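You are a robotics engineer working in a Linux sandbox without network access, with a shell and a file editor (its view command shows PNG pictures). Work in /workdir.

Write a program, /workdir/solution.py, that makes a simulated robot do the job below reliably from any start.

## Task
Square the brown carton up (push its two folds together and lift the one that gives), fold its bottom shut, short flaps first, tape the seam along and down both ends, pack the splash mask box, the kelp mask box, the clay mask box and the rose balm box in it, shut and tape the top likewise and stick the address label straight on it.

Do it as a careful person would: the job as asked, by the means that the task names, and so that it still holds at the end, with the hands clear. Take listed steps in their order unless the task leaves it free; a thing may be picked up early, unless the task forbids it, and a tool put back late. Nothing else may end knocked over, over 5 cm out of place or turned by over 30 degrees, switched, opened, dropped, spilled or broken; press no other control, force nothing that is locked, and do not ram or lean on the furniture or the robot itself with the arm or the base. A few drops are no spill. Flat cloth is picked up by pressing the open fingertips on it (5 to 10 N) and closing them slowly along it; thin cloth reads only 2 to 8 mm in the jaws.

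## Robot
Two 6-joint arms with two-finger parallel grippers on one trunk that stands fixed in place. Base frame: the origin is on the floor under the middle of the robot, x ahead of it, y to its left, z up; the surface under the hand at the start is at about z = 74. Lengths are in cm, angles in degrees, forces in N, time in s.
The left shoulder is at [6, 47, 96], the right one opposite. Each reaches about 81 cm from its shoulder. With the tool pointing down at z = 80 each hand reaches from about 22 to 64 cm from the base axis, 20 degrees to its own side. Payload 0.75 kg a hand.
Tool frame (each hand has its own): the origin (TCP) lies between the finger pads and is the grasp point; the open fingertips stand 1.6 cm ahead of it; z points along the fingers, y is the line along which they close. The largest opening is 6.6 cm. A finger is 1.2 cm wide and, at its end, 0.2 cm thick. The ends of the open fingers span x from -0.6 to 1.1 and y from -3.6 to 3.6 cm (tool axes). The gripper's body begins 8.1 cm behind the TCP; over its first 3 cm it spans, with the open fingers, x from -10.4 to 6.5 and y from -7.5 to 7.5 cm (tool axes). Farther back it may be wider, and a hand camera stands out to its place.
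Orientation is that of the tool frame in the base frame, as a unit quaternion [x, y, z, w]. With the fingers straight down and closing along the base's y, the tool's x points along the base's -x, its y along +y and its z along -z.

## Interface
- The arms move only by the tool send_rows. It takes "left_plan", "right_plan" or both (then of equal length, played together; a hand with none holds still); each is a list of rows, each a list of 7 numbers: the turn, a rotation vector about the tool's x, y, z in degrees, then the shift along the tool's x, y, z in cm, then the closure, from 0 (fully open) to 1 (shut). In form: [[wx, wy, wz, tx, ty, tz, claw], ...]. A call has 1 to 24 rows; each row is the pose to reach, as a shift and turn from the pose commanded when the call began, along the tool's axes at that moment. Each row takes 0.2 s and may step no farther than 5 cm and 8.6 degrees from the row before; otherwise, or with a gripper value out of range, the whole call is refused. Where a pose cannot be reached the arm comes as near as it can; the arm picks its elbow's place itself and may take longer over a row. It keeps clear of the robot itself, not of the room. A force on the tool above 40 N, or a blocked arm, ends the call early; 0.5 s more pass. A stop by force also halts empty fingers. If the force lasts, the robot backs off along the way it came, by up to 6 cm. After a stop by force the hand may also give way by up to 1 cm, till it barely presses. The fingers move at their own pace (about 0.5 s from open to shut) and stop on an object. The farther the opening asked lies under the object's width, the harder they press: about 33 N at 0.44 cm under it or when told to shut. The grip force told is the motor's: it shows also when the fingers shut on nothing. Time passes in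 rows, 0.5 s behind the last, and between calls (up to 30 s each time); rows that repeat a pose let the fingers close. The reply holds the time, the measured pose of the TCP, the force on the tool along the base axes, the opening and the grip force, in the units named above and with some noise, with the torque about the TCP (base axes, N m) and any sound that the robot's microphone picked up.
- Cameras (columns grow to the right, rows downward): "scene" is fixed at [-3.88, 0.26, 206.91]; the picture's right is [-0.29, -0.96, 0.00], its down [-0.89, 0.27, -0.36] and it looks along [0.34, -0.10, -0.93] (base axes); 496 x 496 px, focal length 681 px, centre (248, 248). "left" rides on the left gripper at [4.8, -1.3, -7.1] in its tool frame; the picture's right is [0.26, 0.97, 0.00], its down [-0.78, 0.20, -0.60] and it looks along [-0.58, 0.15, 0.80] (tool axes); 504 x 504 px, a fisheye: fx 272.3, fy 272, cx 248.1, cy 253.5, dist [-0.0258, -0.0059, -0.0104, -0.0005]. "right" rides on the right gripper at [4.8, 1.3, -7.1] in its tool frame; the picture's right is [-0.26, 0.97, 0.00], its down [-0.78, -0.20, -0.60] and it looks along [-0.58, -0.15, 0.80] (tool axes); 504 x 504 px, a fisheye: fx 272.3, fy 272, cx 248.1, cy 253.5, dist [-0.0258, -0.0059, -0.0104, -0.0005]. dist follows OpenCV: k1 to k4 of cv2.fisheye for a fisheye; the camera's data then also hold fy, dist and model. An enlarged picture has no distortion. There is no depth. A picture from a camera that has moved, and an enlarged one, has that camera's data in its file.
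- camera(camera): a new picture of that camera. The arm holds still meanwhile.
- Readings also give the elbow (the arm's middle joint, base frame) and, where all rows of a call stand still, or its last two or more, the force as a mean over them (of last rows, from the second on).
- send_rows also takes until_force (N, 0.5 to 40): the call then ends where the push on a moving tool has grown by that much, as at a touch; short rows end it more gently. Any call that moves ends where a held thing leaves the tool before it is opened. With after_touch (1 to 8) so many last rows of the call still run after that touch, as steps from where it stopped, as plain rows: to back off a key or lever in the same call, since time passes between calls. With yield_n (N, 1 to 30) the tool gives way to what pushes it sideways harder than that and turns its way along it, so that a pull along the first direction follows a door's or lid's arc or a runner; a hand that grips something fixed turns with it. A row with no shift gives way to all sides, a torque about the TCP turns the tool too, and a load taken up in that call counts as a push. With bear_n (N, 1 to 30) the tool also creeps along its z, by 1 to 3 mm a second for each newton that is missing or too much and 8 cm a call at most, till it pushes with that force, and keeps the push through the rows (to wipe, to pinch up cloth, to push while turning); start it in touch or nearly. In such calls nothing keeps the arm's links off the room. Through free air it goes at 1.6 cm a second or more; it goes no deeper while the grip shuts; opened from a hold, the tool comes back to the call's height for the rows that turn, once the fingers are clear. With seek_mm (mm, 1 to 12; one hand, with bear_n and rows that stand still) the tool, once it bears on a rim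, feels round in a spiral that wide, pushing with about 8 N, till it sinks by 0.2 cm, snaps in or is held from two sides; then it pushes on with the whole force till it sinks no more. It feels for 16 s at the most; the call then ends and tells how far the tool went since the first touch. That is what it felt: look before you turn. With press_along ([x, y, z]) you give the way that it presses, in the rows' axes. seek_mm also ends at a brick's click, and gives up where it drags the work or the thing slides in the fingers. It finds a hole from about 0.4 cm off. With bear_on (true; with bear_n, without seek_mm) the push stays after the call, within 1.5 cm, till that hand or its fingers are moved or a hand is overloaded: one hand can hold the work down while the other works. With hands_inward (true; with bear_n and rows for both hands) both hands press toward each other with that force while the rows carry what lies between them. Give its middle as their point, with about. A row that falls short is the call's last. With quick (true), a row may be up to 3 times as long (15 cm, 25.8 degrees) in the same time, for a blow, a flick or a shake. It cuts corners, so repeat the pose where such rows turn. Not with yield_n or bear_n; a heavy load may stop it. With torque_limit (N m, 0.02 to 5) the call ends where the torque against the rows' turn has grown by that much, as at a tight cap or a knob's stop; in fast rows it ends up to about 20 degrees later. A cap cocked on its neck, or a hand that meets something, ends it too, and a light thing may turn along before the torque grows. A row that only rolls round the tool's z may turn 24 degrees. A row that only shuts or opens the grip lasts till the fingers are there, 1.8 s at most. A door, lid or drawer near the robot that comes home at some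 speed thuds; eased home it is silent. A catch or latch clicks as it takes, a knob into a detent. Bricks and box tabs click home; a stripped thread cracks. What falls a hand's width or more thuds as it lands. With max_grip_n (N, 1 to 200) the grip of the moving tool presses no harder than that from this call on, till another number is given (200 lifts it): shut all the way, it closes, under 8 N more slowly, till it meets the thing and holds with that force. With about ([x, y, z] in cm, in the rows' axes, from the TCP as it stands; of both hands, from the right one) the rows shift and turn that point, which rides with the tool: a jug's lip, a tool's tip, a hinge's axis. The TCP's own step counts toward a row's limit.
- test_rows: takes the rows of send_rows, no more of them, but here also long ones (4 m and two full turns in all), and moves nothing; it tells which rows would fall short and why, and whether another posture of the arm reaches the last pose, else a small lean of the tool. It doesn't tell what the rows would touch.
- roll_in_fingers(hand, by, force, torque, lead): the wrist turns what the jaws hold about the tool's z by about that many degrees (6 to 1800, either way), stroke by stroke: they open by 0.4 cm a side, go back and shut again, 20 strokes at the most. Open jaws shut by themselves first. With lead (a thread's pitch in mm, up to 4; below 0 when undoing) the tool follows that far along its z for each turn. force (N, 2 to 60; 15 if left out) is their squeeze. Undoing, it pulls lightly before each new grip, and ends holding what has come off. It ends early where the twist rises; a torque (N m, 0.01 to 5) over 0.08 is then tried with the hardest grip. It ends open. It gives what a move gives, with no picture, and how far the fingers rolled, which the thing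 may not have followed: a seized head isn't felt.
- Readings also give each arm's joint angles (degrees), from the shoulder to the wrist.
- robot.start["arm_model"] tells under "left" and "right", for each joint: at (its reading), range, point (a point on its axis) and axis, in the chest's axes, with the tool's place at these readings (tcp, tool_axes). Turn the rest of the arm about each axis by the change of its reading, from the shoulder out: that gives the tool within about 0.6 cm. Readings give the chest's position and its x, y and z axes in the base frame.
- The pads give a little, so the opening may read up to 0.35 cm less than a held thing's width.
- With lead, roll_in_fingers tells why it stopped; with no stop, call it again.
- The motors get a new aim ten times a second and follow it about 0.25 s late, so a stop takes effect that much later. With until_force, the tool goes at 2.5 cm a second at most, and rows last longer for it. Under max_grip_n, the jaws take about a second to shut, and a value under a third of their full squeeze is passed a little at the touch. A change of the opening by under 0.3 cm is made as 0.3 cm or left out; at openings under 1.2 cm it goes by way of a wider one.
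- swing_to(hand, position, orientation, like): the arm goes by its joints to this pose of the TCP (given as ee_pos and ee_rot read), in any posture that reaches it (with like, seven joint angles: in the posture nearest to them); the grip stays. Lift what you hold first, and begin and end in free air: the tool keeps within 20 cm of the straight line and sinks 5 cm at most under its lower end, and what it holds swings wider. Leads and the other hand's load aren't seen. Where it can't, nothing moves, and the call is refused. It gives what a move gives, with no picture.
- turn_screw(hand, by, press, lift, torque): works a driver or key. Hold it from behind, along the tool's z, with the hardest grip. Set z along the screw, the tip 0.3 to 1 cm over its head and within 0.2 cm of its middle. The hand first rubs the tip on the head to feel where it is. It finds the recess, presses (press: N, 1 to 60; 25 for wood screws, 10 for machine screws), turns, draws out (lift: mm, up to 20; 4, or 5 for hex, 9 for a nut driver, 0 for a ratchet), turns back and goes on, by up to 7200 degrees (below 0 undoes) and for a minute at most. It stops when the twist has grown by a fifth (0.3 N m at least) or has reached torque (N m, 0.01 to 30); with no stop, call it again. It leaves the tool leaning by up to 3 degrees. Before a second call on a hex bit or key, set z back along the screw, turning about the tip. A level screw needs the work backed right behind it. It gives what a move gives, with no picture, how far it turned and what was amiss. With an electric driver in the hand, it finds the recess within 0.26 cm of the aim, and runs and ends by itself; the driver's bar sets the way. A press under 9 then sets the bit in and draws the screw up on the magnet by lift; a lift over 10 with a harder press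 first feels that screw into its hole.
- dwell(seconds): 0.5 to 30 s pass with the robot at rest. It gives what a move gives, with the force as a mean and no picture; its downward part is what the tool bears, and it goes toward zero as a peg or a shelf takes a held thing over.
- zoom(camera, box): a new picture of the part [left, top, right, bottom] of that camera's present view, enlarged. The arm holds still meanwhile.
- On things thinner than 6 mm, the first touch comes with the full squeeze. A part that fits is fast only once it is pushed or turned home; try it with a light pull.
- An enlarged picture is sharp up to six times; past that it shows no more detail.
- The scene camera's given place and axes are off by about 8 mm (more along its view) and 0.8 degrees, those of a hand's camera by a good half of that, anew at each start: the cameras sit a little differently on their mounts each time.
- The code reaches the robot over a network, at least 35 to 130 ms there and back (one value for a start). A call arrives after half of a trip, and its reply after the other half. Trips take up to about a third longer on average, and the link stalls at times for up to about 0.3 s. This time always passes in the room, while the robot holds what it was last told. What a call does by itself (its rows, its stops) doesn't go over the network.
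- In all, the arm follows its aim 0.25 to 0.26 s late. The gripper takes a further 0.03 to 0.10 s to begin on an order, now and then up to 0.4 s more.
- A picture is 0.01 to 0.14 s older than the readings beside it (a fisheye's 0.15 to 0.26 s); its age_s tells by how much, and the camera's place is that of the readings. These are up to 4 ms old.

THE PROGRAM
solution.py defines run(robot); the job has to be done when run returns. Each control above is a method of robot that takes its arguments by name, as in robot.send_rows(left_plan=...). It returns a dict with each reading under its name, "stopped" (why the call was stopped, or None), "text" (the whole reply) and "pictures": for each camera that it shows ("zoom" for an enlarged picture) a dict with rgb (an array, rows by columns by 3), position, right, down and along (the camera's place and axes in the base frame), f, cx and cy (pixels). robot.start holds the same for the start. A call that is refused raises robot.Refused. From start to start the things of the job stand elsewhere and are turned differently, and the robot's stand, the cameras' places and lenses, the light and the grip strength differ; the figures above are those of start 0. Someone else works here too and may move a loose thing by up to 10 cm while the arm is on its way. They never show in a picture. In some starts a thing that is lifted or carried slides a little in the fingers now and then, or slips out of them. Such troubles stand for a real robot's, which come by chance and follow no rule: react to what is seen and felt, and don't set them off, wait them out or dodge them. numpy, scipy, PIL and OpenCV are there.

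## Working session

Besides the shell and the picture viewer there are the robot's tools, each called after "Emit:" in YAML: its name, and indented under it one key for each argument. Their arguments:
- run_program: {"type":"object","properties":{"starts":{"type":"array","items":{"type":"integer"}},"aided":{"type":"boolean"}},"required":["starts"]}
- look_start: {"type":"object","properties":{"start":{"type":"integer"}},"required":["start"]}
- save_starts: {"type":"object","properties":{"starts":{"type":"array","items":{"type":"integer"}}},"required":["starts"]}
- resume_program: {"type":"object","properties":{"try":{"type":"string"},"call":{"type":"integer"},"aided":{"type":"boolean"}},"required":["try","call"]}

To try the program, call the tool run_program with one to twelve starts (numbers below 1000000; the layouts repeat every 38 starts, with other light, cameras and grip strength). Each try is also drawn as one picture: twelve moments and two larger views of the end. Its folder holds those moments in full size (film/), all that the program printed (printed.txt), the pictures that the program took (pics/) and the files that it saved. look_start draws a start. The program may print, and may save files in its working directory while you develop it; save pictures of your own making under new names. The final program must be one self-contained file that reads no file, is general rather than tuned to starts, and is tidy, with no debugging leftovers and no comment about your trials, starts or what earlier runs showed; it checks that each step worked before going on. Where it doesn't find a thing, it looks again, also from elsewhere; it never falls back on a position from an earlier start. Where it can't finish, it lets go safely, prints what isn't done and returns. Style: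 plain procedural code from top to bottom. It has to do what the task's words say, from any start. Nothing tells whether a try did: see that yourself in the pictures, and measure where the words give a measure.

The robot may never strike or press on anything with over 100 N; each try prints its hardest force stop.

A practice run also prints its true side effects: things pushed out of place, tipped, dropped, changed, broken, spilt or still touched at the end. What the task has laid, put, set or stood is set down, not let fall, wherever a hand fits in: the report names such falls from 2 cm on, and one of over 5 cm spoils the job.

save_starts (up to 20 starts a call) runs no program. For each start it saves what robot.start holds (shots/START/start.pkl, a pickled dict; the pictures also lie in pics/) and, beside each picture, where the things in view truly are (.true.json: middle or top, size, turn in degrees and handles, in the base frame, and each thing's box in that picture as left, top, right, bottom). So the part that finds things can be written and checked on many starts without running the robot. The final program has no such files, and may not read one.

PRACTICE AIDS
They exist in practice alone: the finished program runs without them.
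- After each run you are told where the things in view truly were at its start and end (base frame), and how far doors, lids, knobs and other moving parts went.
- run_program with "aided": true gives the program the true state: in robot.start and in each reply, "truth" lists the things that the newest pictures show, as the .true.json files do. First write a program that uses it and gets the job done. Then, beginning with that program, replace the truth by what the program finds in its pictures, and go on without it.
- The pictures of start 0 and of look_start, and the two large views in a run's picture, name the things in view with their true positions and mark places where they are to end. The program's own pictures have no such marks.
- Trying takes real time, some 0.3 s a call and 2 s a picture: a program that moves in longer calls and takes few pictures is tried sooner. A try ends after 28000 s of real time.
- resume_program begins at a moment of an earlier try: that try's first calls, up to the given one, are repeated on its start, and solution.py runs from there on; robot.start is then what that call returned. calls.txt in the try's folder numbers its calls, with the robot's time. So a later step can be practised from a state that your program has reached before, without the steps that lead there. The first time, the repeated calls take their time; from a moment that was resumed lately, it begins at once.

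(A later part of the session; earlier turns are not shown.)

```bash
cd /workdir; cat src/f_carton.py src/g_flaps.py src/h_over.py
```

```text
# ---------------------------------------------------------------- watching the carton

def carton_frame():
    return on_table('carton', S.spot['carton'])


def watch():
    """Pictures of the carton from the scene camera and from both hands."""
    middle = cloud(S.parts['carton']).mean(0)
    for hand in HANDS:
        travel(hand, watching(hand, middle, 30, 26))
        grip(hand, 0)
    return glance(middle, 24, *HANDS)


def carton_model(x):
    """The carton's parts, given its x, y, yaw and corner and the angles of its upper flaps."""
    return placed(carton_shape(S.stance, x[3], x[4:]), *on_table('carton', x))


def fit_carton(x, flaps, views):
    """Fits the carton's body, then each of these upper flaps from all angles, then the whole."""
    x, around = np.array(x), others('carton')
    firm = [i for i in range(12) if i - 4 not in flaps]
    x[:4] = fit(lambda y: [carton_model(np.r_[y, x[4:]])[i] for i in firm], x[:4], (1.2, 1.2, 4, 3), views, around)[0]
    body = [carton_model(x)[i] for i in firm]
    for k in flaps:
        tries = [fit(lambda y: carton_model(np.r_[x[:4], [y[0]] * 4])[4 + k:5 + k], [angle], [5], views, body, (1, 0.3))
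                 for angle in [x[4 + k], *range(-60, 110, 12)]]
        x[4 + k] = max(tries, key=lambda t: t[1] - abs(t[0][0] - x[4 + k]) / 600)[0][0]
    return fit(carton_model, x, (0.3, 0.3, 1, 1) + (1.5 if flaps else 0.01,) * 4, views, around, (1, 0.3))


def see_carton(flaps=(), changes=(0, -12, 12)):
    """Measures the carton's place and corner and the angles of these upper flaps. If it isn't as
    expected it is sought nearby, with its corner changed by so much."""
    for _ in range(2):
        views, expected = watch(), np.r_[S.spot['carton'], S.corner, S.upper]
        results = [fit_carton(expected, flaps, views)]
        for corner in S.corner + vec(*changes):
            if max(support for _, support in results) < 0.47:
                guesses = search(lambda y: carton_model(np.r_[y, corner, S.upper]), expected, 12,
                                 S.shape['carton'][2], views, 2)
                results += [fit_carton(np.r_[guess, corner, S.upper], flaps, views) for guess in guesses]
        x, support = max(results, key=lambda result: result[1])
        S.last_fit = x, support #dev
        if support > 0.34:
            note_carton(x, S.stance, x[3], x[4:])
            return views
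    raise Failed('the carton does not look as it should')


# ---------------------------------------------------------------- squaring the carton

def dragging_ways(start, end):
    """The open fingertips on the flat carton: one hand to slide it, or both to turn it as well."""
    spots = {'right': 7.5} if abs(end[2] - start[2]) < 1 else {'left': -6, 'right': 21}
    frames = [standing(start + (end - start) * share, 'on its side') for share in np.linspace(0, 1, 4)]
    return {hand: [leaning(hand, place + axes @ vec(along, 0, 0.9), tool(-Z, -axes[:, 1]), 2, 10)
                   for place, axes in frames] for hand, along in spots.items()}


def drag_carton(x):
    """Slides the flat carton over the table under the fingertips."""
    seen = S.spot['carton']
    ways = dragging_ways(seen, x)
    park(*(set(HANDS) - set(ways)))
    for hand, way in ways.items():
        grip(hand, 0)
        travel(hand, shifted(way[0], 9 * Z))
    if not confirm('carton', glance(carton_frame()[0], 28, *ways)) or norm(S.spot['carton'] - seen) > 2:
        return
    go({hand: shifted(way[0], 1.2 * Z) for hand, way in ways.items()})
    move({hand: way[0] for hand, way in ways.items()}, step=0.5, hold=2, pushes={hand: -7 * Z for hand in ways})
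    for k in (1, 2, 3):
        move({hand: way[k] for hand, way in ways.items()}, step=1.2, angle=3, hold=2 * (k == 3),
             pushes={hand: -7 * Z + 3 * unit(way[3][0] - way[0][0]) for hand, way in ways.items()})
    for hand in ways: status(hand, 'dragged') #dev
    note('carton', x)
    ease(*ways)
    move({hand: shifted(S.aim[hand], 9 * Z) for hand in ways})
    see_carton(changes=(0,))


def fold_pose(frame, hand, corner, out=0.0, up=0.0):
    """A fingertip against the hand's fold of the carton, which stands open by that corner."""
    s = SIDE[hand]
    pitch = np.interp(corner, (45, 60), (66, 44)) if hand == 'left' else 64
    along = s * cos(pitch) * X - sin(pitch) * Z
    tip = -LENGTH / 2 * X if hand == 'left' else LENGTH / 2 * X + BREADTH * vec(cos(corner), 0, sin(corner) - sin(2))
    tip = tip - s * (0.95 + out) * X + (0.85 * cos(pitch) + up + (0.12 if hand == 'left' else 0.4)) * Z
    return leaning(hand, frame[0] + frame[1] @ tip, frame[1] @ tool(along, -s * X), most=6)


def touch_table(poses):
    """How far over these poses the hands meet the table."""
    go({hand: shifted(pose, 1.2 * Z) for hand, pose in poses.items()})
    move({hand: shifted(pose, -0.4 * Z) for hand, pose in poses.items()}, step=0.3, hold=2,
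         pushes={hand: -3 * Z for hand in poses})
    found = {hand: tip_of(hand) - pose[0] - pose[1] @ TIP for hand, pose in poses.items()}
    move({hand: shifted(pose, 1.2 * Z) for hand, pose in poses.items()}, pushes={hand: 0 * Z for hand in poses})
    return {hand: offset[2] for hand, offset in found.items()}


LIFT = (2, 4, 7, 10, 14, 20, 30, 45, 60, 75, 86), (18, 18, 18, 18, 14, 10, 8, 6, 6, 5, 4)  # corners and pushes


def lift_fold():
    """Pushes the carton's two folds together and lifts the right one till the walls stand square."""
    for hand in HANDS:
        grip(hand, 1)
        travel(hand, fold_pose(carton_frame(), hand, 2, 2, 9))
    seen, first = S.spot['carton'], S.corner if S.corner > 6 else 2
    if not confirm('carton', glance(carton_frame()[0], 28, *HANDS)) or norm(S.spot['carton'] - seen) > 2:
        return
    frame = carton_frame()
    u = frame[1][:, 0]
    level = touch_table({'left': fold_pose(frame, 'left', 2, 1.8, -0.12),
                         'right': fold_pose(frame, 'right', 2, 1.8, -0.4)})
    go({hand: fold_pose(frame, hand, first, 1.2, level[hand]) for hand in HANDS}, step=0.4)
    move({hand: fold_pose(frame, hand, first, -1, level[hand]) for hand in HANDS}, step=0.3, hold=1)
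    out = {hand: -1 + SIDE[hand] * lag(hand) @ u if first == 2 else -0.5 for hand in HANDS}
    log('level', vec(*level.values()), 'out', vec(*out.values())) #dev
    for corner in [first] + [corner for corner in LIFT[0] if corner > first]:
        goals = {hand: fold_pose(frame, hand, corner, out[hand], level[hand]) for hand in HANDS}
        push = np.interp(corner, *LIFT) * unit(goals['left'][0] - goals['right'][0])
        lifted = move(goals, step=0.5 if corner < 20 else 1, angle=4, hold=3 if corner == 2 else 0,
                      pushes={'left': -(push @ u) * u, 'right': push}) and min(lag(h)[2] for h in HANDS) > -2.5
        if corner in (2, 14, 86) or not lifted: status('left', corner); status('right'); tell() #dev
        if not lifted:
            break
    move({'left': [fold_pose(frame, 'left', corner, 3, 1), fold_pose(frame, 'left', corner, 12, 18)]},
         pushes={'left': 0 * Z})
    if lifted:
        for corner, push in ((100, 5), (115, 4), (134, 4)):
            move({'right': [fold_pose(frame, 'right', a, out['right'], level['right']) for a in (corner - 7, corner)]},
                 step=0.8, pushes={'right': -push * Z - 0.2 * push * u * (corner < 120)})
        status('right'); tell() #dev
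        dwell(20)
        move({'right': [fold_pose(frame, 'right', a, out['right'], level['right']) for a in range(128, 94, -8)]},
             step=0.8, pushes={'right': -2 * Z})
    shift('right', 3 * (Z if lifted else u), step=0.5, pushes={'right': 0 * Z})
    shift('right', 8 * Z)
    note_carton(S.spot['carton'], 'on its side', 90, OPEN)
    see_carton(changes=(0, -88, -12, 12, -24, -36, -48, -60, -72))


# ---------------------------------------------------------------- standing it on its flaps

def standing_way(start, corner, end):
    """The left hand's poses that take the carton from its side onto its flaps, and the carton's.
    The fingers lie on the flap at the slant that leaves the most room."""
    first = attach(start, (BREADTH / 2 * vec(cos(corner), 0, sin(corner)) + CARD * Z, np.column_stack([X, Z, -Y])))
    parts = carton_parts(corner, OPEN, OPEN)
    points, frames, ways = cloud(parts), [first], []
    for place, axes in [first] + between(first, end, 8):
        frames.append((vec(*place[:2], S.table + 3 - (points @ axes[2]).min()), axes))
    for slant in (42, 35, 50, 25, 60):
        hold = attach((parts[6][1], parts[6][2] * vec(-1, -1, 1)), by_tip(vec(-1.8, 0, 3.8), jaws(about_y(-slant) @ -Z, Y)))
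        way = [attach(frame, hold) for frame in frames + [end]]
        place, axes = way[0]
        before = place - 2.5 * axes[:, 2] - 3.5 * start[1][:, 1], turn(15 * np.cross(Z, axes[:, 2])) @ axes
        ways.append([shifted(before, 9 * Z), before, *way, shifted(way[-1], 3 * Z - 7 * way[-1][1][:, 2])])
    return max(ways, key=lambda way: min(2.5, needs([('left', 4.6, way)], [])[0])), frames


def stand_carton(x):
    """Turns the carton from its side onto its top flaps by the upper one of its bottom flaps."""
    for _ in range(3):
        way = standing_way(carton_frame(), S.corner, standing(x, 'on its flaps'))[0]
        park('right')
        grip('left', 0.3)
        travel('left', way[0])
        go({'left': way[1]})
        go({'left': way[2]}, step=2)
        grip('left', 1)
        status('left', 'pinched') #dev
        if 0.08 < width('left') < 0.9:
            move({'left': way[3:-2]}, step=2, angle=5)
            settle('left')
            move({'left': shifted(way[-2], -0.2 * Z)}, step=0.8)
            status('left', 'down'); tell() #dev
            grip('left', 0.3)
            move({'left': way[-1]})
            note_carton(x, 'on its flaps', S.corner, OPEN)
            see_carton(flaps=range(4))
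            return
        grip('left', 0.3)
        move({'left': way[1::-1]})
        see_carton()
    raise Failed('the fingers miss the flap')


# ---------------------------------------------------------------- folding flaps

SPIN = vec(0, 0, -9)  # how spreading its long flaps turns the carton
SPREAD = {'on its flaps': (-40, 3), 'upright': (-72, 30)}  # how far and for how many seconds


def flap_pose(frame, hand, k, angle, radius, off, tilt, flare=0, back=0):
    """The fingertips `off` outside flap k, which stands at that angle, and `back` toward the hand's
    end of the carton; the hand leans by `tilt` toward that end and by `flare` toward its side."""
    s, inward = SIDE[hand], heading(90 + 90 * k)
    crease = HINGE[k % 2] * Z - inward * ((BREADTH, LENGTH)[k % 2] + CARD) / 2
    tip = crease + radius * (cos(angle) * Z + sin(angle) * inward) + off * (sin(angle) * Z - cos(angle) * inward)
    axes = turn(-s * flare * X) @ tool(s * sin(tilt) * X - cos(tilt) * Z, X if k == 3 else -X)
    return leaning(hand, frame[0] + frame[1] @ (tip - s * back * X), frame[1] @ axes)


def spreading_way(frame, hand):
    last = SPREAD[S.stance][0]
    arc = [(a, 6, -0.55 - max(0, 0.7 + a / 35)) for a in np.linspace(0, last, 2 - int(last / 6))]
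    return [flap_pose(frame, hand, 1 + SIDE[hand], a, radius, off, 33, max(0, -a - 40) / 2, max(-0.3 + a / 12, -1.8))
            for a, radius, off in [(0, 11, -2.4), (0, 6, -2.4)] + arc]


def short_way(frame, hand):
    arc = [(a, np.interp(a, (40, 110), (5.7, 4.7)), 0.9) for a in np.linspace(0, 148, 17)]
    return [flap_pose(frame, hand, 2 + SIDE[hand], *spot, 10) for spot in [(0, 11, 3), (0, 5.7, 2.5)] + arc]


def long_way(frame, hand):
    first, lean = min(S.upper[1 + SIDE[hand]], 30), (36, 14) if hand == 'left' else (15, 27)
    arc = [(a, np.interp(a, (50, 90), (5.7, 5)), 0.45) for a in np.linspace(first, 98, 17)]
    return [flap_pose(frame, hand, 1 + SIDE[hand], *spot, *lean) for spot in [(first, 11, 3), (first, 5.7, 2)] + arc]


def aside(hand, pose):
    return shifted(pose, 7 * unit((shoulder(hand) - pose[0]) * vec(1, 1, 0)) + Z)


def bend(ways, most, seconds):
    """Bends two opposite flaps at once, holds them so that the creases set, and lets them go."""
    for hand in HANDS:
        grip(hand, 1)
        travel(hand, aside(hand, ways[hand][0]))
    go({hand: way[:2] for hand, way in ways.items()}, step=2.5)
    done = work({hand: way[2:] + way[-1:] for hand, way in ways.items()}, most)
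    status('left', 'bent'); status('right'); tell() #dev
    for left in range(seconds * done, 0, -30):
        dwell(min(left, 30))
    ease(*HANDS)
    move({hand: (way[-3:1:-2] if done else []) + [way[0], aside(hand, way[0])] for hand, way in ways.items()}, step=2.5)


def crease(flaps, way, spot, most, seconds, rest, enough):
    """Bends a pair of flaps till they rest at about that angle, `enough` at the least. Where the
    arms don't reach them, the carton is first slid to the spot."""
    for tries in range(4):
        if all((S.upper[k] - enough) * rest > 0 for k in flaps):
            return
        if tries < 3:
            log('crease', way.__name__, ['%.1f' % leeway(hand, way(carton_frame(), hand)) for hand in HANDS]) #dev
            if min(leeway(hand, way(carton_frame(), hand)) for hand in HANDS) < 0.3:
                slide_carton(spot)
            bend({hand: way(carton_frame(), hand) for hand in HANDS}, most, seconds)
            note_carton(S.spot['carton'], S.stance, S.corner, [rest if k in flaps else S.upper[k] for k in range(4)])
            see_carton(flaps=range(4))
    raise Failed('the flaps do not stay bent')


def spread_flaps(spot):
    """Bends the long flaps outward, so that a hand fits between them."""
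    last, seconds = SPREAD[S.stance]
    crease((0, 2), spreading_way, spot - SPIN, 14, seconds, 0.55 * last, 0.6 * last + 13)


def fold_flaps(spot):
    """Folds the short flaps in, then the long ones over them."""
    if min(S.upper[1], S.upper[3]) < 76 and not S.packed:
        spread_flaps(spot)
    crease((1, 3), short_way, spot, 12, 60 if S.packed else 30, 88, 76)
    crease((0, 2), long_way, spot, 14, 30, 53, 40)


# ---------------------------------------------------------------- the carton between both hands

SIDE_WALL, END, TOP = BREADTH / 2 + CARD, LENGTH / 2 + CARD, HINGE[0] + CARD / 2  # from its middle


def across(poses):
    """From the right hand's fingertips to the left one's."""
    left, right = (poses[hand][0] + poses[hand][1] @ TIP for hand in HANDS)
    return left - right


def apart(poses, by, up=0):
    return {hand: shifted(poses[hand], SIDE[hand] * by * unit(across(poses)) + up * Z) for hand in HANDS}


def hug(steps, claw, force):
    """Takes the carton between the fingertips through these pairs of poses, or till it slips.
    Returns the share of the way that it went."""
    for hand in HANDS:
        grip(hand, claw)
        travel(hand, apart(steps[0], 3, 6)[hand])
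    go(apart(steps[0], 2.5))
    go(apart(steps[0], 0.8), step=1)
    move(apart(steps[0], -0.4), step=0.3, hold=1)
    for k, poses in enumerate(steps):
        held = move(apart(poses, -0.4), 1.5, 6, hold=3 * (k in (0, len(steps) - 1)),
                    pushes={hand: -SIDE[hand] * force * unit(across(poses)) for hand in HANDS}) \
            and norm(tip_of('left') - tip_of('right')) > norm(across(poses)) - 2
        if k % 9 == 0 or not held or k == len(steps) - 1: log(k, 'span %.1f' % (norm(tip_of('left') - tip_of('right')) - norm(across(poses))), lag('left'), lag('right')); tell() #dev
        if not held:
            break
    move(apart(S.aim, 0.4), hold=2, pushes={hand: 0 * Z for hand in HANDS})
    move({hand: [apart(S.aim, 2.5, up)[hand] for up in (0, 8)] for hand in HANDS}, step=2)
    return k / (len(steps) - 1)


def on_the_way(start, end):
    """Spots some 4 cm or 20 degrees apart."""
    return np.linspace(start, end, 2 + int(norm((end - start) * vec(1, 1, 0.2)) / 4))


def sliding_way(start, end):
    """Pairs of poses with the shut fingertips on two opposite walls, and the arms' room on them."""
    frames = [on_table('carton', x) for x in on_the_way(start, end)]
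    around, flaps, results = others('carton', *S.packed), model_of('carton')(start)[4:8], []
    for wall in (SIDE_WALL * Y, -END * X):
        best = {}
        for hand, s in SIDE.items():
            inward = -s * unit(wall)
            ways = [[attach(frame, by_tip(s * wall + 2.5 * Z - 0.15 * inward,
                                          jaws(turn(spin * inward) @ (inward - slope * Z), side * inward)))
                     for frame in frames] for slope, spin, side in product((0.85, 1.2), (0, 12, -12, 25, -25, 50, -50), (1, -1))]
            rooms = [min(3, leeway(hand, [shifted(way[0], 8 * Z), *way, shifted(way[-1], 8 * Z)]) - 0.5,
                         *(clearance(hand_parts(shifted(pose, -2 * frames[0][1] @ inward), 0), around) for pose in way),
                         gap_between(hand_parts(way[0], 0), flaps) + 1) for way in ways]
            best[hand] = max(zip(rooms, ways), key=lambda pair: pair[0])
        results.append(([dict(zip(HANDS, pair)) for pair in zip(*(best[hand][1] for hand in HANDS))],
                        min(best[hand][0] for hand in HANDS)))
    return max(results, key=lambda result: result[1])


def slide_carton(x):
    """Slides the standing carton to x, y and yaw, unless it is there."""
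    for tries in range(4):
        start = S.spot['carton']
        if norm((x - start) * vec(1, 1, 0.4)) < 1.5 + 0.5 * tries:
            return
        steps, room = sliding_way(start, x)
        log('slide', x, 'room %.1f' % room, across(steps[0])) #dev
        if room < -0.4 or tries == 3:
            raise Failed('the carton can not be slid to where the arms reach it')
        note('carton', start + (x - start) * hug(steps, 1, 8))
        see_carton()


def side_poses(x, height, roll):
    """The open fingertips on the long walls, with the carton rolled over its end."""
    level, lean = about_z(x[2]), 7 * cos(roll)
    return {hand: by_tip(vec(*x[:2], S.table + height) + s * SIDE_WALL * level[:, 1],
                         level @ about_y(-roll) @ tool(vec(0, -s * cos(lean), -sin(lean)), Z))
            for hand, s in SIDE.items()}


def overturning_way(x):
    low, last = STANCES['on its flaps'] - 1.8, STANCES['upright'] + 1.8
    return [side_poses(x, height, 0) for height in (low, low + 2, low + 7)] \
        + [side_poses(x, 24, roll) for roll in range(0, 181, 15)] \
        + [side_poses(x, height, 180) for height in (18, 12, last + 2, last + 0.7, last - 0.3)]


def turn_over():
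    """Lifts the carton off its flaps, rolls it over and stands it on its bottom."""
    for _ in range(3):
        if S.stance == 'upright':
            return
        slide_carton(S.turning)
        if hug(overturning_way(S.spot['carton']), 0, 10) > 0.45:
            note_carton(S.spot['carton'], 'upright', 180 - S.corner, OPEN)
        see_carton(flaps=range(4) if S.stance == 'upright' else ())
    raise Failed('the carton slips from between the hands')
```

```bash
cd /workdir; cat src/i_tape.py src/j_pack.py src/k_label.py
```

```text
# ---------------------------------------------------------------- the tape gun

HANDLE, HANDLE_SIZE, GUN_WEIGHT = vec(-8.6, -2.7, -0.7), 2.2, 4
WALL_WAY, TOP_WAY = END + ROLLER_RADIUS - 0.2, TOP + ROLLER_RADIUS - 0.2  # where the roller's axle goes


def gun_grip(x):
    """The right hand's pose on the handle of the gun that lies at x, as slanted as the wrist allows."""
    for slant, skew in product(range(30, -1, -3), (0, 3, -3, 6, -6)):
        pose = attach(on_table('gun', x), (HANDLE, about_z(skew) @ about_y(-slant) @ tool(-Z, X)))
        if leeway('right', [shifted(pose, 16 * Z), pose]) > 0.5:
            return pose
    raise Failed('the tape gun is out of reach')


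def held_gun(change=np.zeros(6)):
    """The gun's pose in the right hand, turned about the handle and shifted by that change."""
    place, axes = attach(pose_of('right'), invert(S.hold['right']))
    turned = axes @ turn(change[:3])
    return place + axes @ (HANDLE + change[3:]) - turned @ HANDLE, turned


def hold_gun(frame):
    S.hold['right'], S.carrying['right'] = attach(invert(frame), pose_of('right')), 'gun'
    place, axes = invert(S.hold['right'])
    S.load['right'], S.point['right'] = placed(GUN, place, axes), place + axes @ ROLLER


def take_gun():
    """Lifts the gun by its handle; its head then droops. False if it had moved or was missed."""
    park('left')
    grip('right', 0)
    if not approach('gun', 'right', shifted(gun_grip(S.spot['gun']), 3 * Z)):
        return False
    pose = gun_grip(S.spot['gun'])
    travel('right', shifted(pose, 6 * Z))
    settle('right')
    go({'right': pose}, step=1.5)
    grip('right', 1)
    status('right', 'gripped') #dev
    if not holds('right', HANDLE_SIZE):
        grip('right', 0)
        shift('right', 10 * Z)
        return False
    hold_gun(on_table('gun', S.spot['gun']))
    S.home = S.home if S.home is not None else S.spot['gun']
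    del S.parts['gun']
    move({'right': shifted(pose, 16 * Z)}, step=2, pushes={'right': GUN_WEIGHT * Z})
    hold_gun(held_gun(vec(0, 44 - np.degrees(np.arccos(-pose[1][2, 2])), 0, 0, 0, 0)))
    return True


def see_gun():
    """Measures how the gun sits in the hand."""
    views = glance(held_gun()[0], 22, *HANDS)
    x, support = max((fit(lambda x: placed(GUN, *held_gun(x)), (0, droop, 0, 0, 0, 0), (3, 4, 3, 0.4, 0.1, 0.3),
                          views, others()) for droop in range(-15, 16, 5)), key=lambda result: result[1])
    log('  gun fit', x, '%.2f' % support) #dev
    if support < 0.3:
        raise Failed('the tape gun does not sit in the hand as it should')
    hold_gun(held_gun(x))


def return_gun():
    """Lays the gun back where it was, head first; if it has slipped out it is looked for."""
    if not holds('right', HANDLE_SIZE):
        S.spot['gun'] = vec(*held_gun()[0][:2], 0)
        let_go('right')
        return seek('gun')
    pose = gun_grip(S.home)
    travel('right', shifted(pose, 14 * Z))
    go({'right': shifted(pose, 8 * Z)})
    move({'right': pose}, step=1.2, hold=1, pushes={'right': 0 * Z})
    let_go('right')
    shift('right', 10 * Z, step=2.5)
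    note('gun', S.home)
    S.home = None
    confirm('gun', glance(on_table('gun', S.spot['gun'])[0], 22, 'right'))


def gun_frame(frame, spot, lean):
    """The gun's pose with its roller at a spot of the carton; it leans forward by `lean`."""
    axes = frame[1] @ about_y(-lean) @ np.column_stack([-Z, X, -Y])
    return frame[0] + frame[1] @ spot - axes @ ROLLER, axes


def holding_pose(frame, height=0.0):
    """The left hand's open fingertips on both long flaps."""
    return by_tip(frame[0] + frame[1] @ vec(-6.5, 0, TOP + 0.5 + height), frame[1] @ tool(0.6 * X - Z, -X))


def steadying_pose(frame, height=0.0):
    """The left hand's shut fingertips on the far long flap, beside the tape."""
    return by_tip(frame[0] + frame[1] @ vec(-3, 5.6, TOP + 0.5 + height), frame[1] @ tool(vec(0.4, -1.05, -1), Y))


def hold_flaps(frame):
    go({'left': holding_pose(frame, 5.5)})
    work({'left': [holding_pose(frame, height) for height in (4.5, 3.5, 2.5, 1.5, 0.7, 0)]}, 16)
    move({'left': holding_pose(frame)}, hold=2, pushes={'left': -16 * Z})
    status('left', 'holding'); tell() #dev
    if lag('left')[2] < -0.9:
        raise Failed('the long flaps do not shut')


def roll(frame, *steps):
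    """Takes the roller through points of the seam's plane, each with the gun's lean, a push along the
    carton and one down. Returns what was heard."""
    S.heard = ''
    for x, z, lean, along, down in steps:
        S.side = np.clip(S.side + 2 * lag('right') @ frame[1][:, 1], -3, 3)
        if not move({'right': attach(gun_frame(frame, vec(x, 0, z), lean), S.hold['right'])}, step=0.8, angle=4,
                    pushes={'right': frame[1] @ vec(along, S.side, GUN_WEIGHT - down)}):
            raise Failed('the tape gun met something')
    h = S.heard; where('%.1f %.1f %d' % (x, z, lean)); S.heard = h #dev
    return S.heard


def lay_tape(frame):
    """One strip up the far end, along the seam and down the near end. True if it was heard to run off
    the roll on all three and to be cut only then."""
    S.side = 0
    roll(frame, (WALL_WAY + 4, 0.7, -5, 0, 0))
    settle('right')
    for push in (5, 7.5):
        far = roll(frame, (WALL_WAY + 0.7, 0.7, -5, 0, 0), (WALL_WAY, 0.7, -5, -2, 0),
                   *((WALL_WAY, z, -5, -push, 0) for z in (0.7, 2.2, 4, 5.5)))
        if 'rip' in far:
            break
        roll(frame, (WALL_WAY + 1.5, 5.5, -5, 0, 0))
    first = roll(frame, (12, 6.5, -5, -4, 0), (11.5, 7.4, -5, -2, 0), (10, 7.5, -5, 0, 0), (10, TOP_WAY, -5, 0, 8),
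                 *((x, TOP_WAY, -5, -2, 8) for x in (8, 5, 2, -2)))
    ease('left')
    shift('left', 5 * Z - 3 * frame[1][:, 0])
    grip('left', 1)
    move({'left': [steadying_pose(frame, 8), steadying_pose(frame, 1.5)]})
    move({'left': steadying_pose(frame)}, step=0.5, hold=2, pushes={'left': -14 * Z})
    second = roll(frame, (-4.5, TOP_WAY, 0, -1, 8), (-7, TOP_WAY, 10, -1, 7), (-9, TOP_WAY, 25, -1, 6),
                  (-10.5, TOP_WAY, 40, -1, 6), (-11.3, TOP_WAY, 44, -2, 3))
    near = roll(frame, (-12.6, 6.8, 46, -1, 0), (-13, 5.2, 48, 0, 0), (-WALL_WAY, 5, 48, 4.5, 0),
                *((-WALL_WAY, z, 48, 4.5, 1) for z in (3.5, 2, 0.7)))
    cut = roll(frame, *((-WALL_WAY, 0.7, lean, 3, 0) for lean in (40, 32, 24)),
               (-WALL_WAY - 3, 1, 24, 0, 0), (-WALL_WAY - 7, 3, 24, 0, 0), (-WALL_WAY - 7, 12, 24, 0, 0))
    ease('left')
    shift('left', 8 * Z)
    log('heard', far, '|', first, '|', second, '|', near, '|', cut) #dev
    return all('rip' in heard for heard in (far, first, second, near)) and 'snap' not in far + first + second


def tape_seam():
    """Holds the long flaps shut and tapes them."""
    slide_carton(S.taping)
    if not any(take_gun() for _ in range(3)):
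        raise Failed('the fingers miss the tape gun')
    frame = carton_frame()
    travel('right', attach(gun_frame(frame, vec(END + 8, 0, TOP + 4), -10), S.hold['right']))
    grip('left', 0)
    travel('left', holding_pose(frame, 8))
    hold_flaps(frame)
    note_carton(S.spot['carton'], S.stance, S.corner, SHUT)
    see_gun()
    laid = lay_tape(frame)
    park('left')
    return_gun()
    see_carton(flaps=(0, 2))
    if not laid or min(S.upper) < 80:
        raise Failed('the tape did not hold all the way')
    note_carton(S.spot['carton'], S.stance, S.corner, SHUT)


# ---------------------------------------------------------------- packing

FLOOR = 2 * CARD
THICK = [block((-size / 2, size / 2), (-5, CARD / 2), heights)
         for size, heights in [(LENGTH, (-5.55, 5.55)), (BREADTH, (-5.2, 5.2))] * 2
         + [(LENGTH, (0, FLAP)), (BREADTH, (0, FLAP))] * 2]  # the walls and upper flaps, thickened outward
# each box's place across the carton, the box under it and its roll on the way in
PLACES = {'splash mask box': (4.7, None, 20), 'kelp mask box': (-3.4, None, -16),
          'clay mask box': (3.95, 'splash mask box', 0), 'rose balm box': (-2.85, 'kelp mask box', 0)}


def slots(name):
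    """Places for a box: along and across the carton, the height it stands at, its turn and its roll.
    Two go side by side on the floor, the others across them in the middle, where the short flaps
    don't sweep."""
    n, under, roll = PLACES[name]
    if under:
        return [(0, S.row * n, FLOOR + size_of(under)[2], 90, 0)]
    return [(u, S.row * n, FLOOR, 0, S.row * roll) for u in (0, 1.5, -1.5)]


def packing_way(frame, name, hand, slot, hold):
    """The hand's poses from over the carton down to the slot; a rolled box lands on its inner edge."""
    u, n, level, yaw, roll = slot
    edge = size_of(name) / 2 * vec(0, np.sign(roll), 1)
    box = vec(u, n, level + 0.1 + abs(roll) / 50 - STANCES['upright'] + edge[2]) - edge + turn(roll * X) @ edge
    last = attach(frame, attach((box, turn(roll * X) @ about_z(yaw)), hold))
    tip = last[0] + last[1] @ TIP + 4.5 * frame[1] @ turn(roll * X) @ Z
    return [leaning(hand, tip + up * Z, last[1], 1) for up in (15.5 - level, 8 - level / 2, 0)] + [last]


def packing_room(carton, name, way, hold):
    """How far the hand, opened a little, and the box keep from the carton and the boxes in it."""
    shell = [(shape, *part[1:]) for shape, part in zip(THICK, carton)]
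    boxes = [part for other in S.packed for part in S.parts[other]]
    return min(min(gap_between(hand_parts(pose, size_of(name)[1] + 0.5), shell + boxes) + 0.5,
                   gap_between(placed(S.shape[name][0], *attach(pose, invert(hold))), shell + boxes * (k < 3)))
               for k, pose in enumerate(way))


def packings(frame, carton, name, spare):
    """The ways to get a box in, each a hand, its hold and a slot; the best first."""
    results = []
    for hand, hold in box_grips(name, (0, 8, 16, 24)):
        ways = [(slot, packing_way(frame, name, hand, slot, hold)) for slot in slots(name)]
        rooms = [(min(0.3, packing_room(carton, name, way, hold)) - 0.01 * k, slot)
                 for k, (slot, way) in enumerate(ways) if slack(hand, way[-1]) > spare and leeway(hand, way) > 0.5]
        if rooms and max(rooms)[0] > -0.5:
            results.append((max(rooms)[0] - 0.001 * len(results), hand, hold, max(rooms)[1]))
    return [result[1:] for result in sorted(results, key=lambda result: -result[0])]


def packing_choice(name, x, around):
    """The best way to pack a box that stands at x: its spot, turned by half a turn or not, and a packing."""
    return next(((spot, *option) for option in S.packings[name] for spot in (x, x + 180 * Z)
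                 if picking_pose(name, spot, *option[:2], around)), None)


def packable(name, x):
    """Whether the box could be packed from x, once the carton stands open and the earlier boxes are in."""
    earlier = list(BOXES)[:list(BOXES).index(name)]
    return bool(packing_choice(name, x, others('carton', name, *earlier) + S.open_carton))


def put_in(name, hand, slot):
    """Sets the held box into its slot."""
    frame = carton_frame()
    way = packing_way(frame, name, hand, slot, S.hold[hand])
    if not carry(name, hand, way[0]):
        return
    go({hand: way[1:3]}, step=2)
    move({hand: way[3]}, step=0.8, hold=2)
    status(hand, 'in') #dev
    if lag(hand)[2] < -2:
        move({hand: way[2::-1]}, step=1.5)
        raise Failed(f'the {name} does not go in')
    let_go(hand, 1 - (size_of(name)[1] + 0.55) / 6.6)
    move({hand: way[2::-1]}, step=1.5)
    S.shape[name] = S.shape[name][0], slot[2] + size_of(name)[2] / 2, None
    note(name, vec(*(frame[0] + frame[1] @ vec(*slot[:2], 0))[:2], S.spot['carton'][2] + slot[3]))
    S.packed.append(name)
    x, support = fit(model_of(name), S.spot[name], (1, 1, 5), see_carton(flaps=(0, 2)), others(name))
    log('packed', name, vec(*slot), 'expected', S.spot[name], 'seen', x, '%.2f' % support, truth().get(name, {}).get('centre')) #dev
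    if support > 0.3:
        note(name, x)


def pack(name):
    """Packs a box; one that stands badly for that is first moved to a better spot."""
    for _ in range(8):
        if name in S.packed:
            return
        S.open_carton = S.parts['carton']
        S.packings[name] = packings(carton_frame(), S.open_carton, name, 0.6)
        best = packing_choice(name, S.spot[name], others(name))
        log('pack', name, len(S.packings[name]), best and (best[1], vec(*best[3]))) #dev
        if best:
            note(name, best[0])
            if pick(name, *best[1:3]):
                put_in(name, best[1], best[3])
        elif not (shift_box(name, S.open_carton, packable) or hand_over(name) or drag_box(name)):
            break
    if name not in S.packed:
        raise Failed(f'the {name} could not be packed')


def pack_boxes():
    """Opens the carton wide where both hands reach into it and packs the boxes."""
    if max(S.upper[0], S.upper[2]) > -15:
        slide_carton(S.packing - SPIN)
    spread_flaps(S.packing)
    for name in BOXES:
        pack(name)
    for name in BOXES:
        S.parts[name] = []


# ---------------------------------------------------------------- the label

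PINCH = 4.3  # from the label's middle to the fingertips that hold it


def label_pose(frame, back, height, pitch, skew):
    """The left fingertips, one over the other, behind the label's middle and pitched down."""
    return by_tip(frame[0] + frame[1] @ vec(-PINCH - back, 0, height),
                  frame[1] @ about_y(pitch) @ about_z(skew) @ jaws(X, Z))


def label_on_feeder():
    return attach(on_table('feeder', S.spot['feeder']), (LABEL_ON_FEEDER, about_z(90)))


def label_on_carton():
    """The label's place: lengthwise in the middle of the top, between the seam and the far long edge."""
    return attach(carton_frame(), (vec(0, 3.3, TOP), np.eye(3)))


def peeling_way(skew):
    """The left hand's poses to the label's free end, and from there upward till it is off the feeder."""
    return [label_pose(label_on_feeder(), *step, skew) for step in
            ((5, 9, 20), (4, 0.5, 15), (0, 0.1, 15), (-0.3, 1.5, 22), (-1.3, 4, 28), (-2.8, 7.5, 30), (-2.8, 17, 28))]


def laying_way(skew):
    """The left hand's poses that set the label's far end down first and then the rest, and that leave it."""
    return [label_pose(label_on_carton(), back, height, 32, skew) for back, height in
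            ((-3, 13), (-3, 7.5), (-1.5, 5), (-0.5, 2.8), (-0.1, 1.4), (0, 1.1), (3.5, 1.1), (7, 8))]


def label_room(skew):
    peeling = peeling_way(skew)
    return min(2, leeway('left', peeling + laying_way(skew)), *(
        clearance(hand_parts(pose, 2.7), others('feeder')) for pose in peeling[:3]))


def see_label(frame, views):
    """How far the label is turned from that pose, or None if it isn't there."""
    x, support = max((fit(lambda x: [(LABEL, frame[0] + frame[1] @ vec(*x[:2], 0), frame[1] @ about_z(x[2] + 90))],
                          (along, 0, 0), (0.8, 0.8, 4), views) for along in (0, -2, 2)), key=lambda result: result[1])
    log('label', x, '%.2f' % support) #dev
    return x[2] if support > FOUND else None


def pressing_pose(along, height=0.0):
    place, axes = label_on_carton()
    return leaning('right', place + axes @ vec(along, 0, 0.2 + height), axes @ tool(0.15 * Y - Z, -X))


def press_label(along):
    go({'right': [pressing_pose(along, 5), pressing_pose(along, 1.2)]})
    move({'right': pressing_pose(along)}, step=0.5, hold=2, pushes={'right': -8 * Z})


def rub_label(along):
    move({'right': pressing_pose(along)}, step=0.8, hold=2)
    ease('right')
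    shift('right', 5 * Z)


def stick_label():
    """Peels the label off the feeder, lays it on the carton and rubs it down."""
    skew = max((0, -10, -20, -30, 10), key=label_room)
    log('skew', skew, '%.1f' % label_room(skew)) #dev
    park('right')
    grip('left', 0.6)
    travel('left', peeling_way(skew)[0])
    confirm('feeder', glance(label_on_feeder()[0], 16, 'left'))
    way = peeling_way(skew)
    go({'left': way[1]}, step=2)
    go({'left': way[2]}, step=1)
    grip('left', 1)
    move({'left': way[3:]}, step=0.8, angle=5)
    way = laying_way(skew)
    go({'left': way[0]}, step=2.5)
    move({'left': way[1:5]}, step=0.7)
    grip('right', 0.55)
    travel('right', pressing_pose(3, 8))
    press_label(3)
    send({'left': [way[5]] * 2}, {'left': 0.78})
    move({'left': way[6]}, step=0.5)
    move({'left': way[7]}, step=1.5)
    park('left')
    rub_label(-5.4)
    press_label(0)
    rub_label(5.4)
    views = see_carton()
    turned = see_label(label_on_carton(), views)
    if turned is None or abs(turned) > 10:
        raise Failed('the label is not straight on the carton')
```

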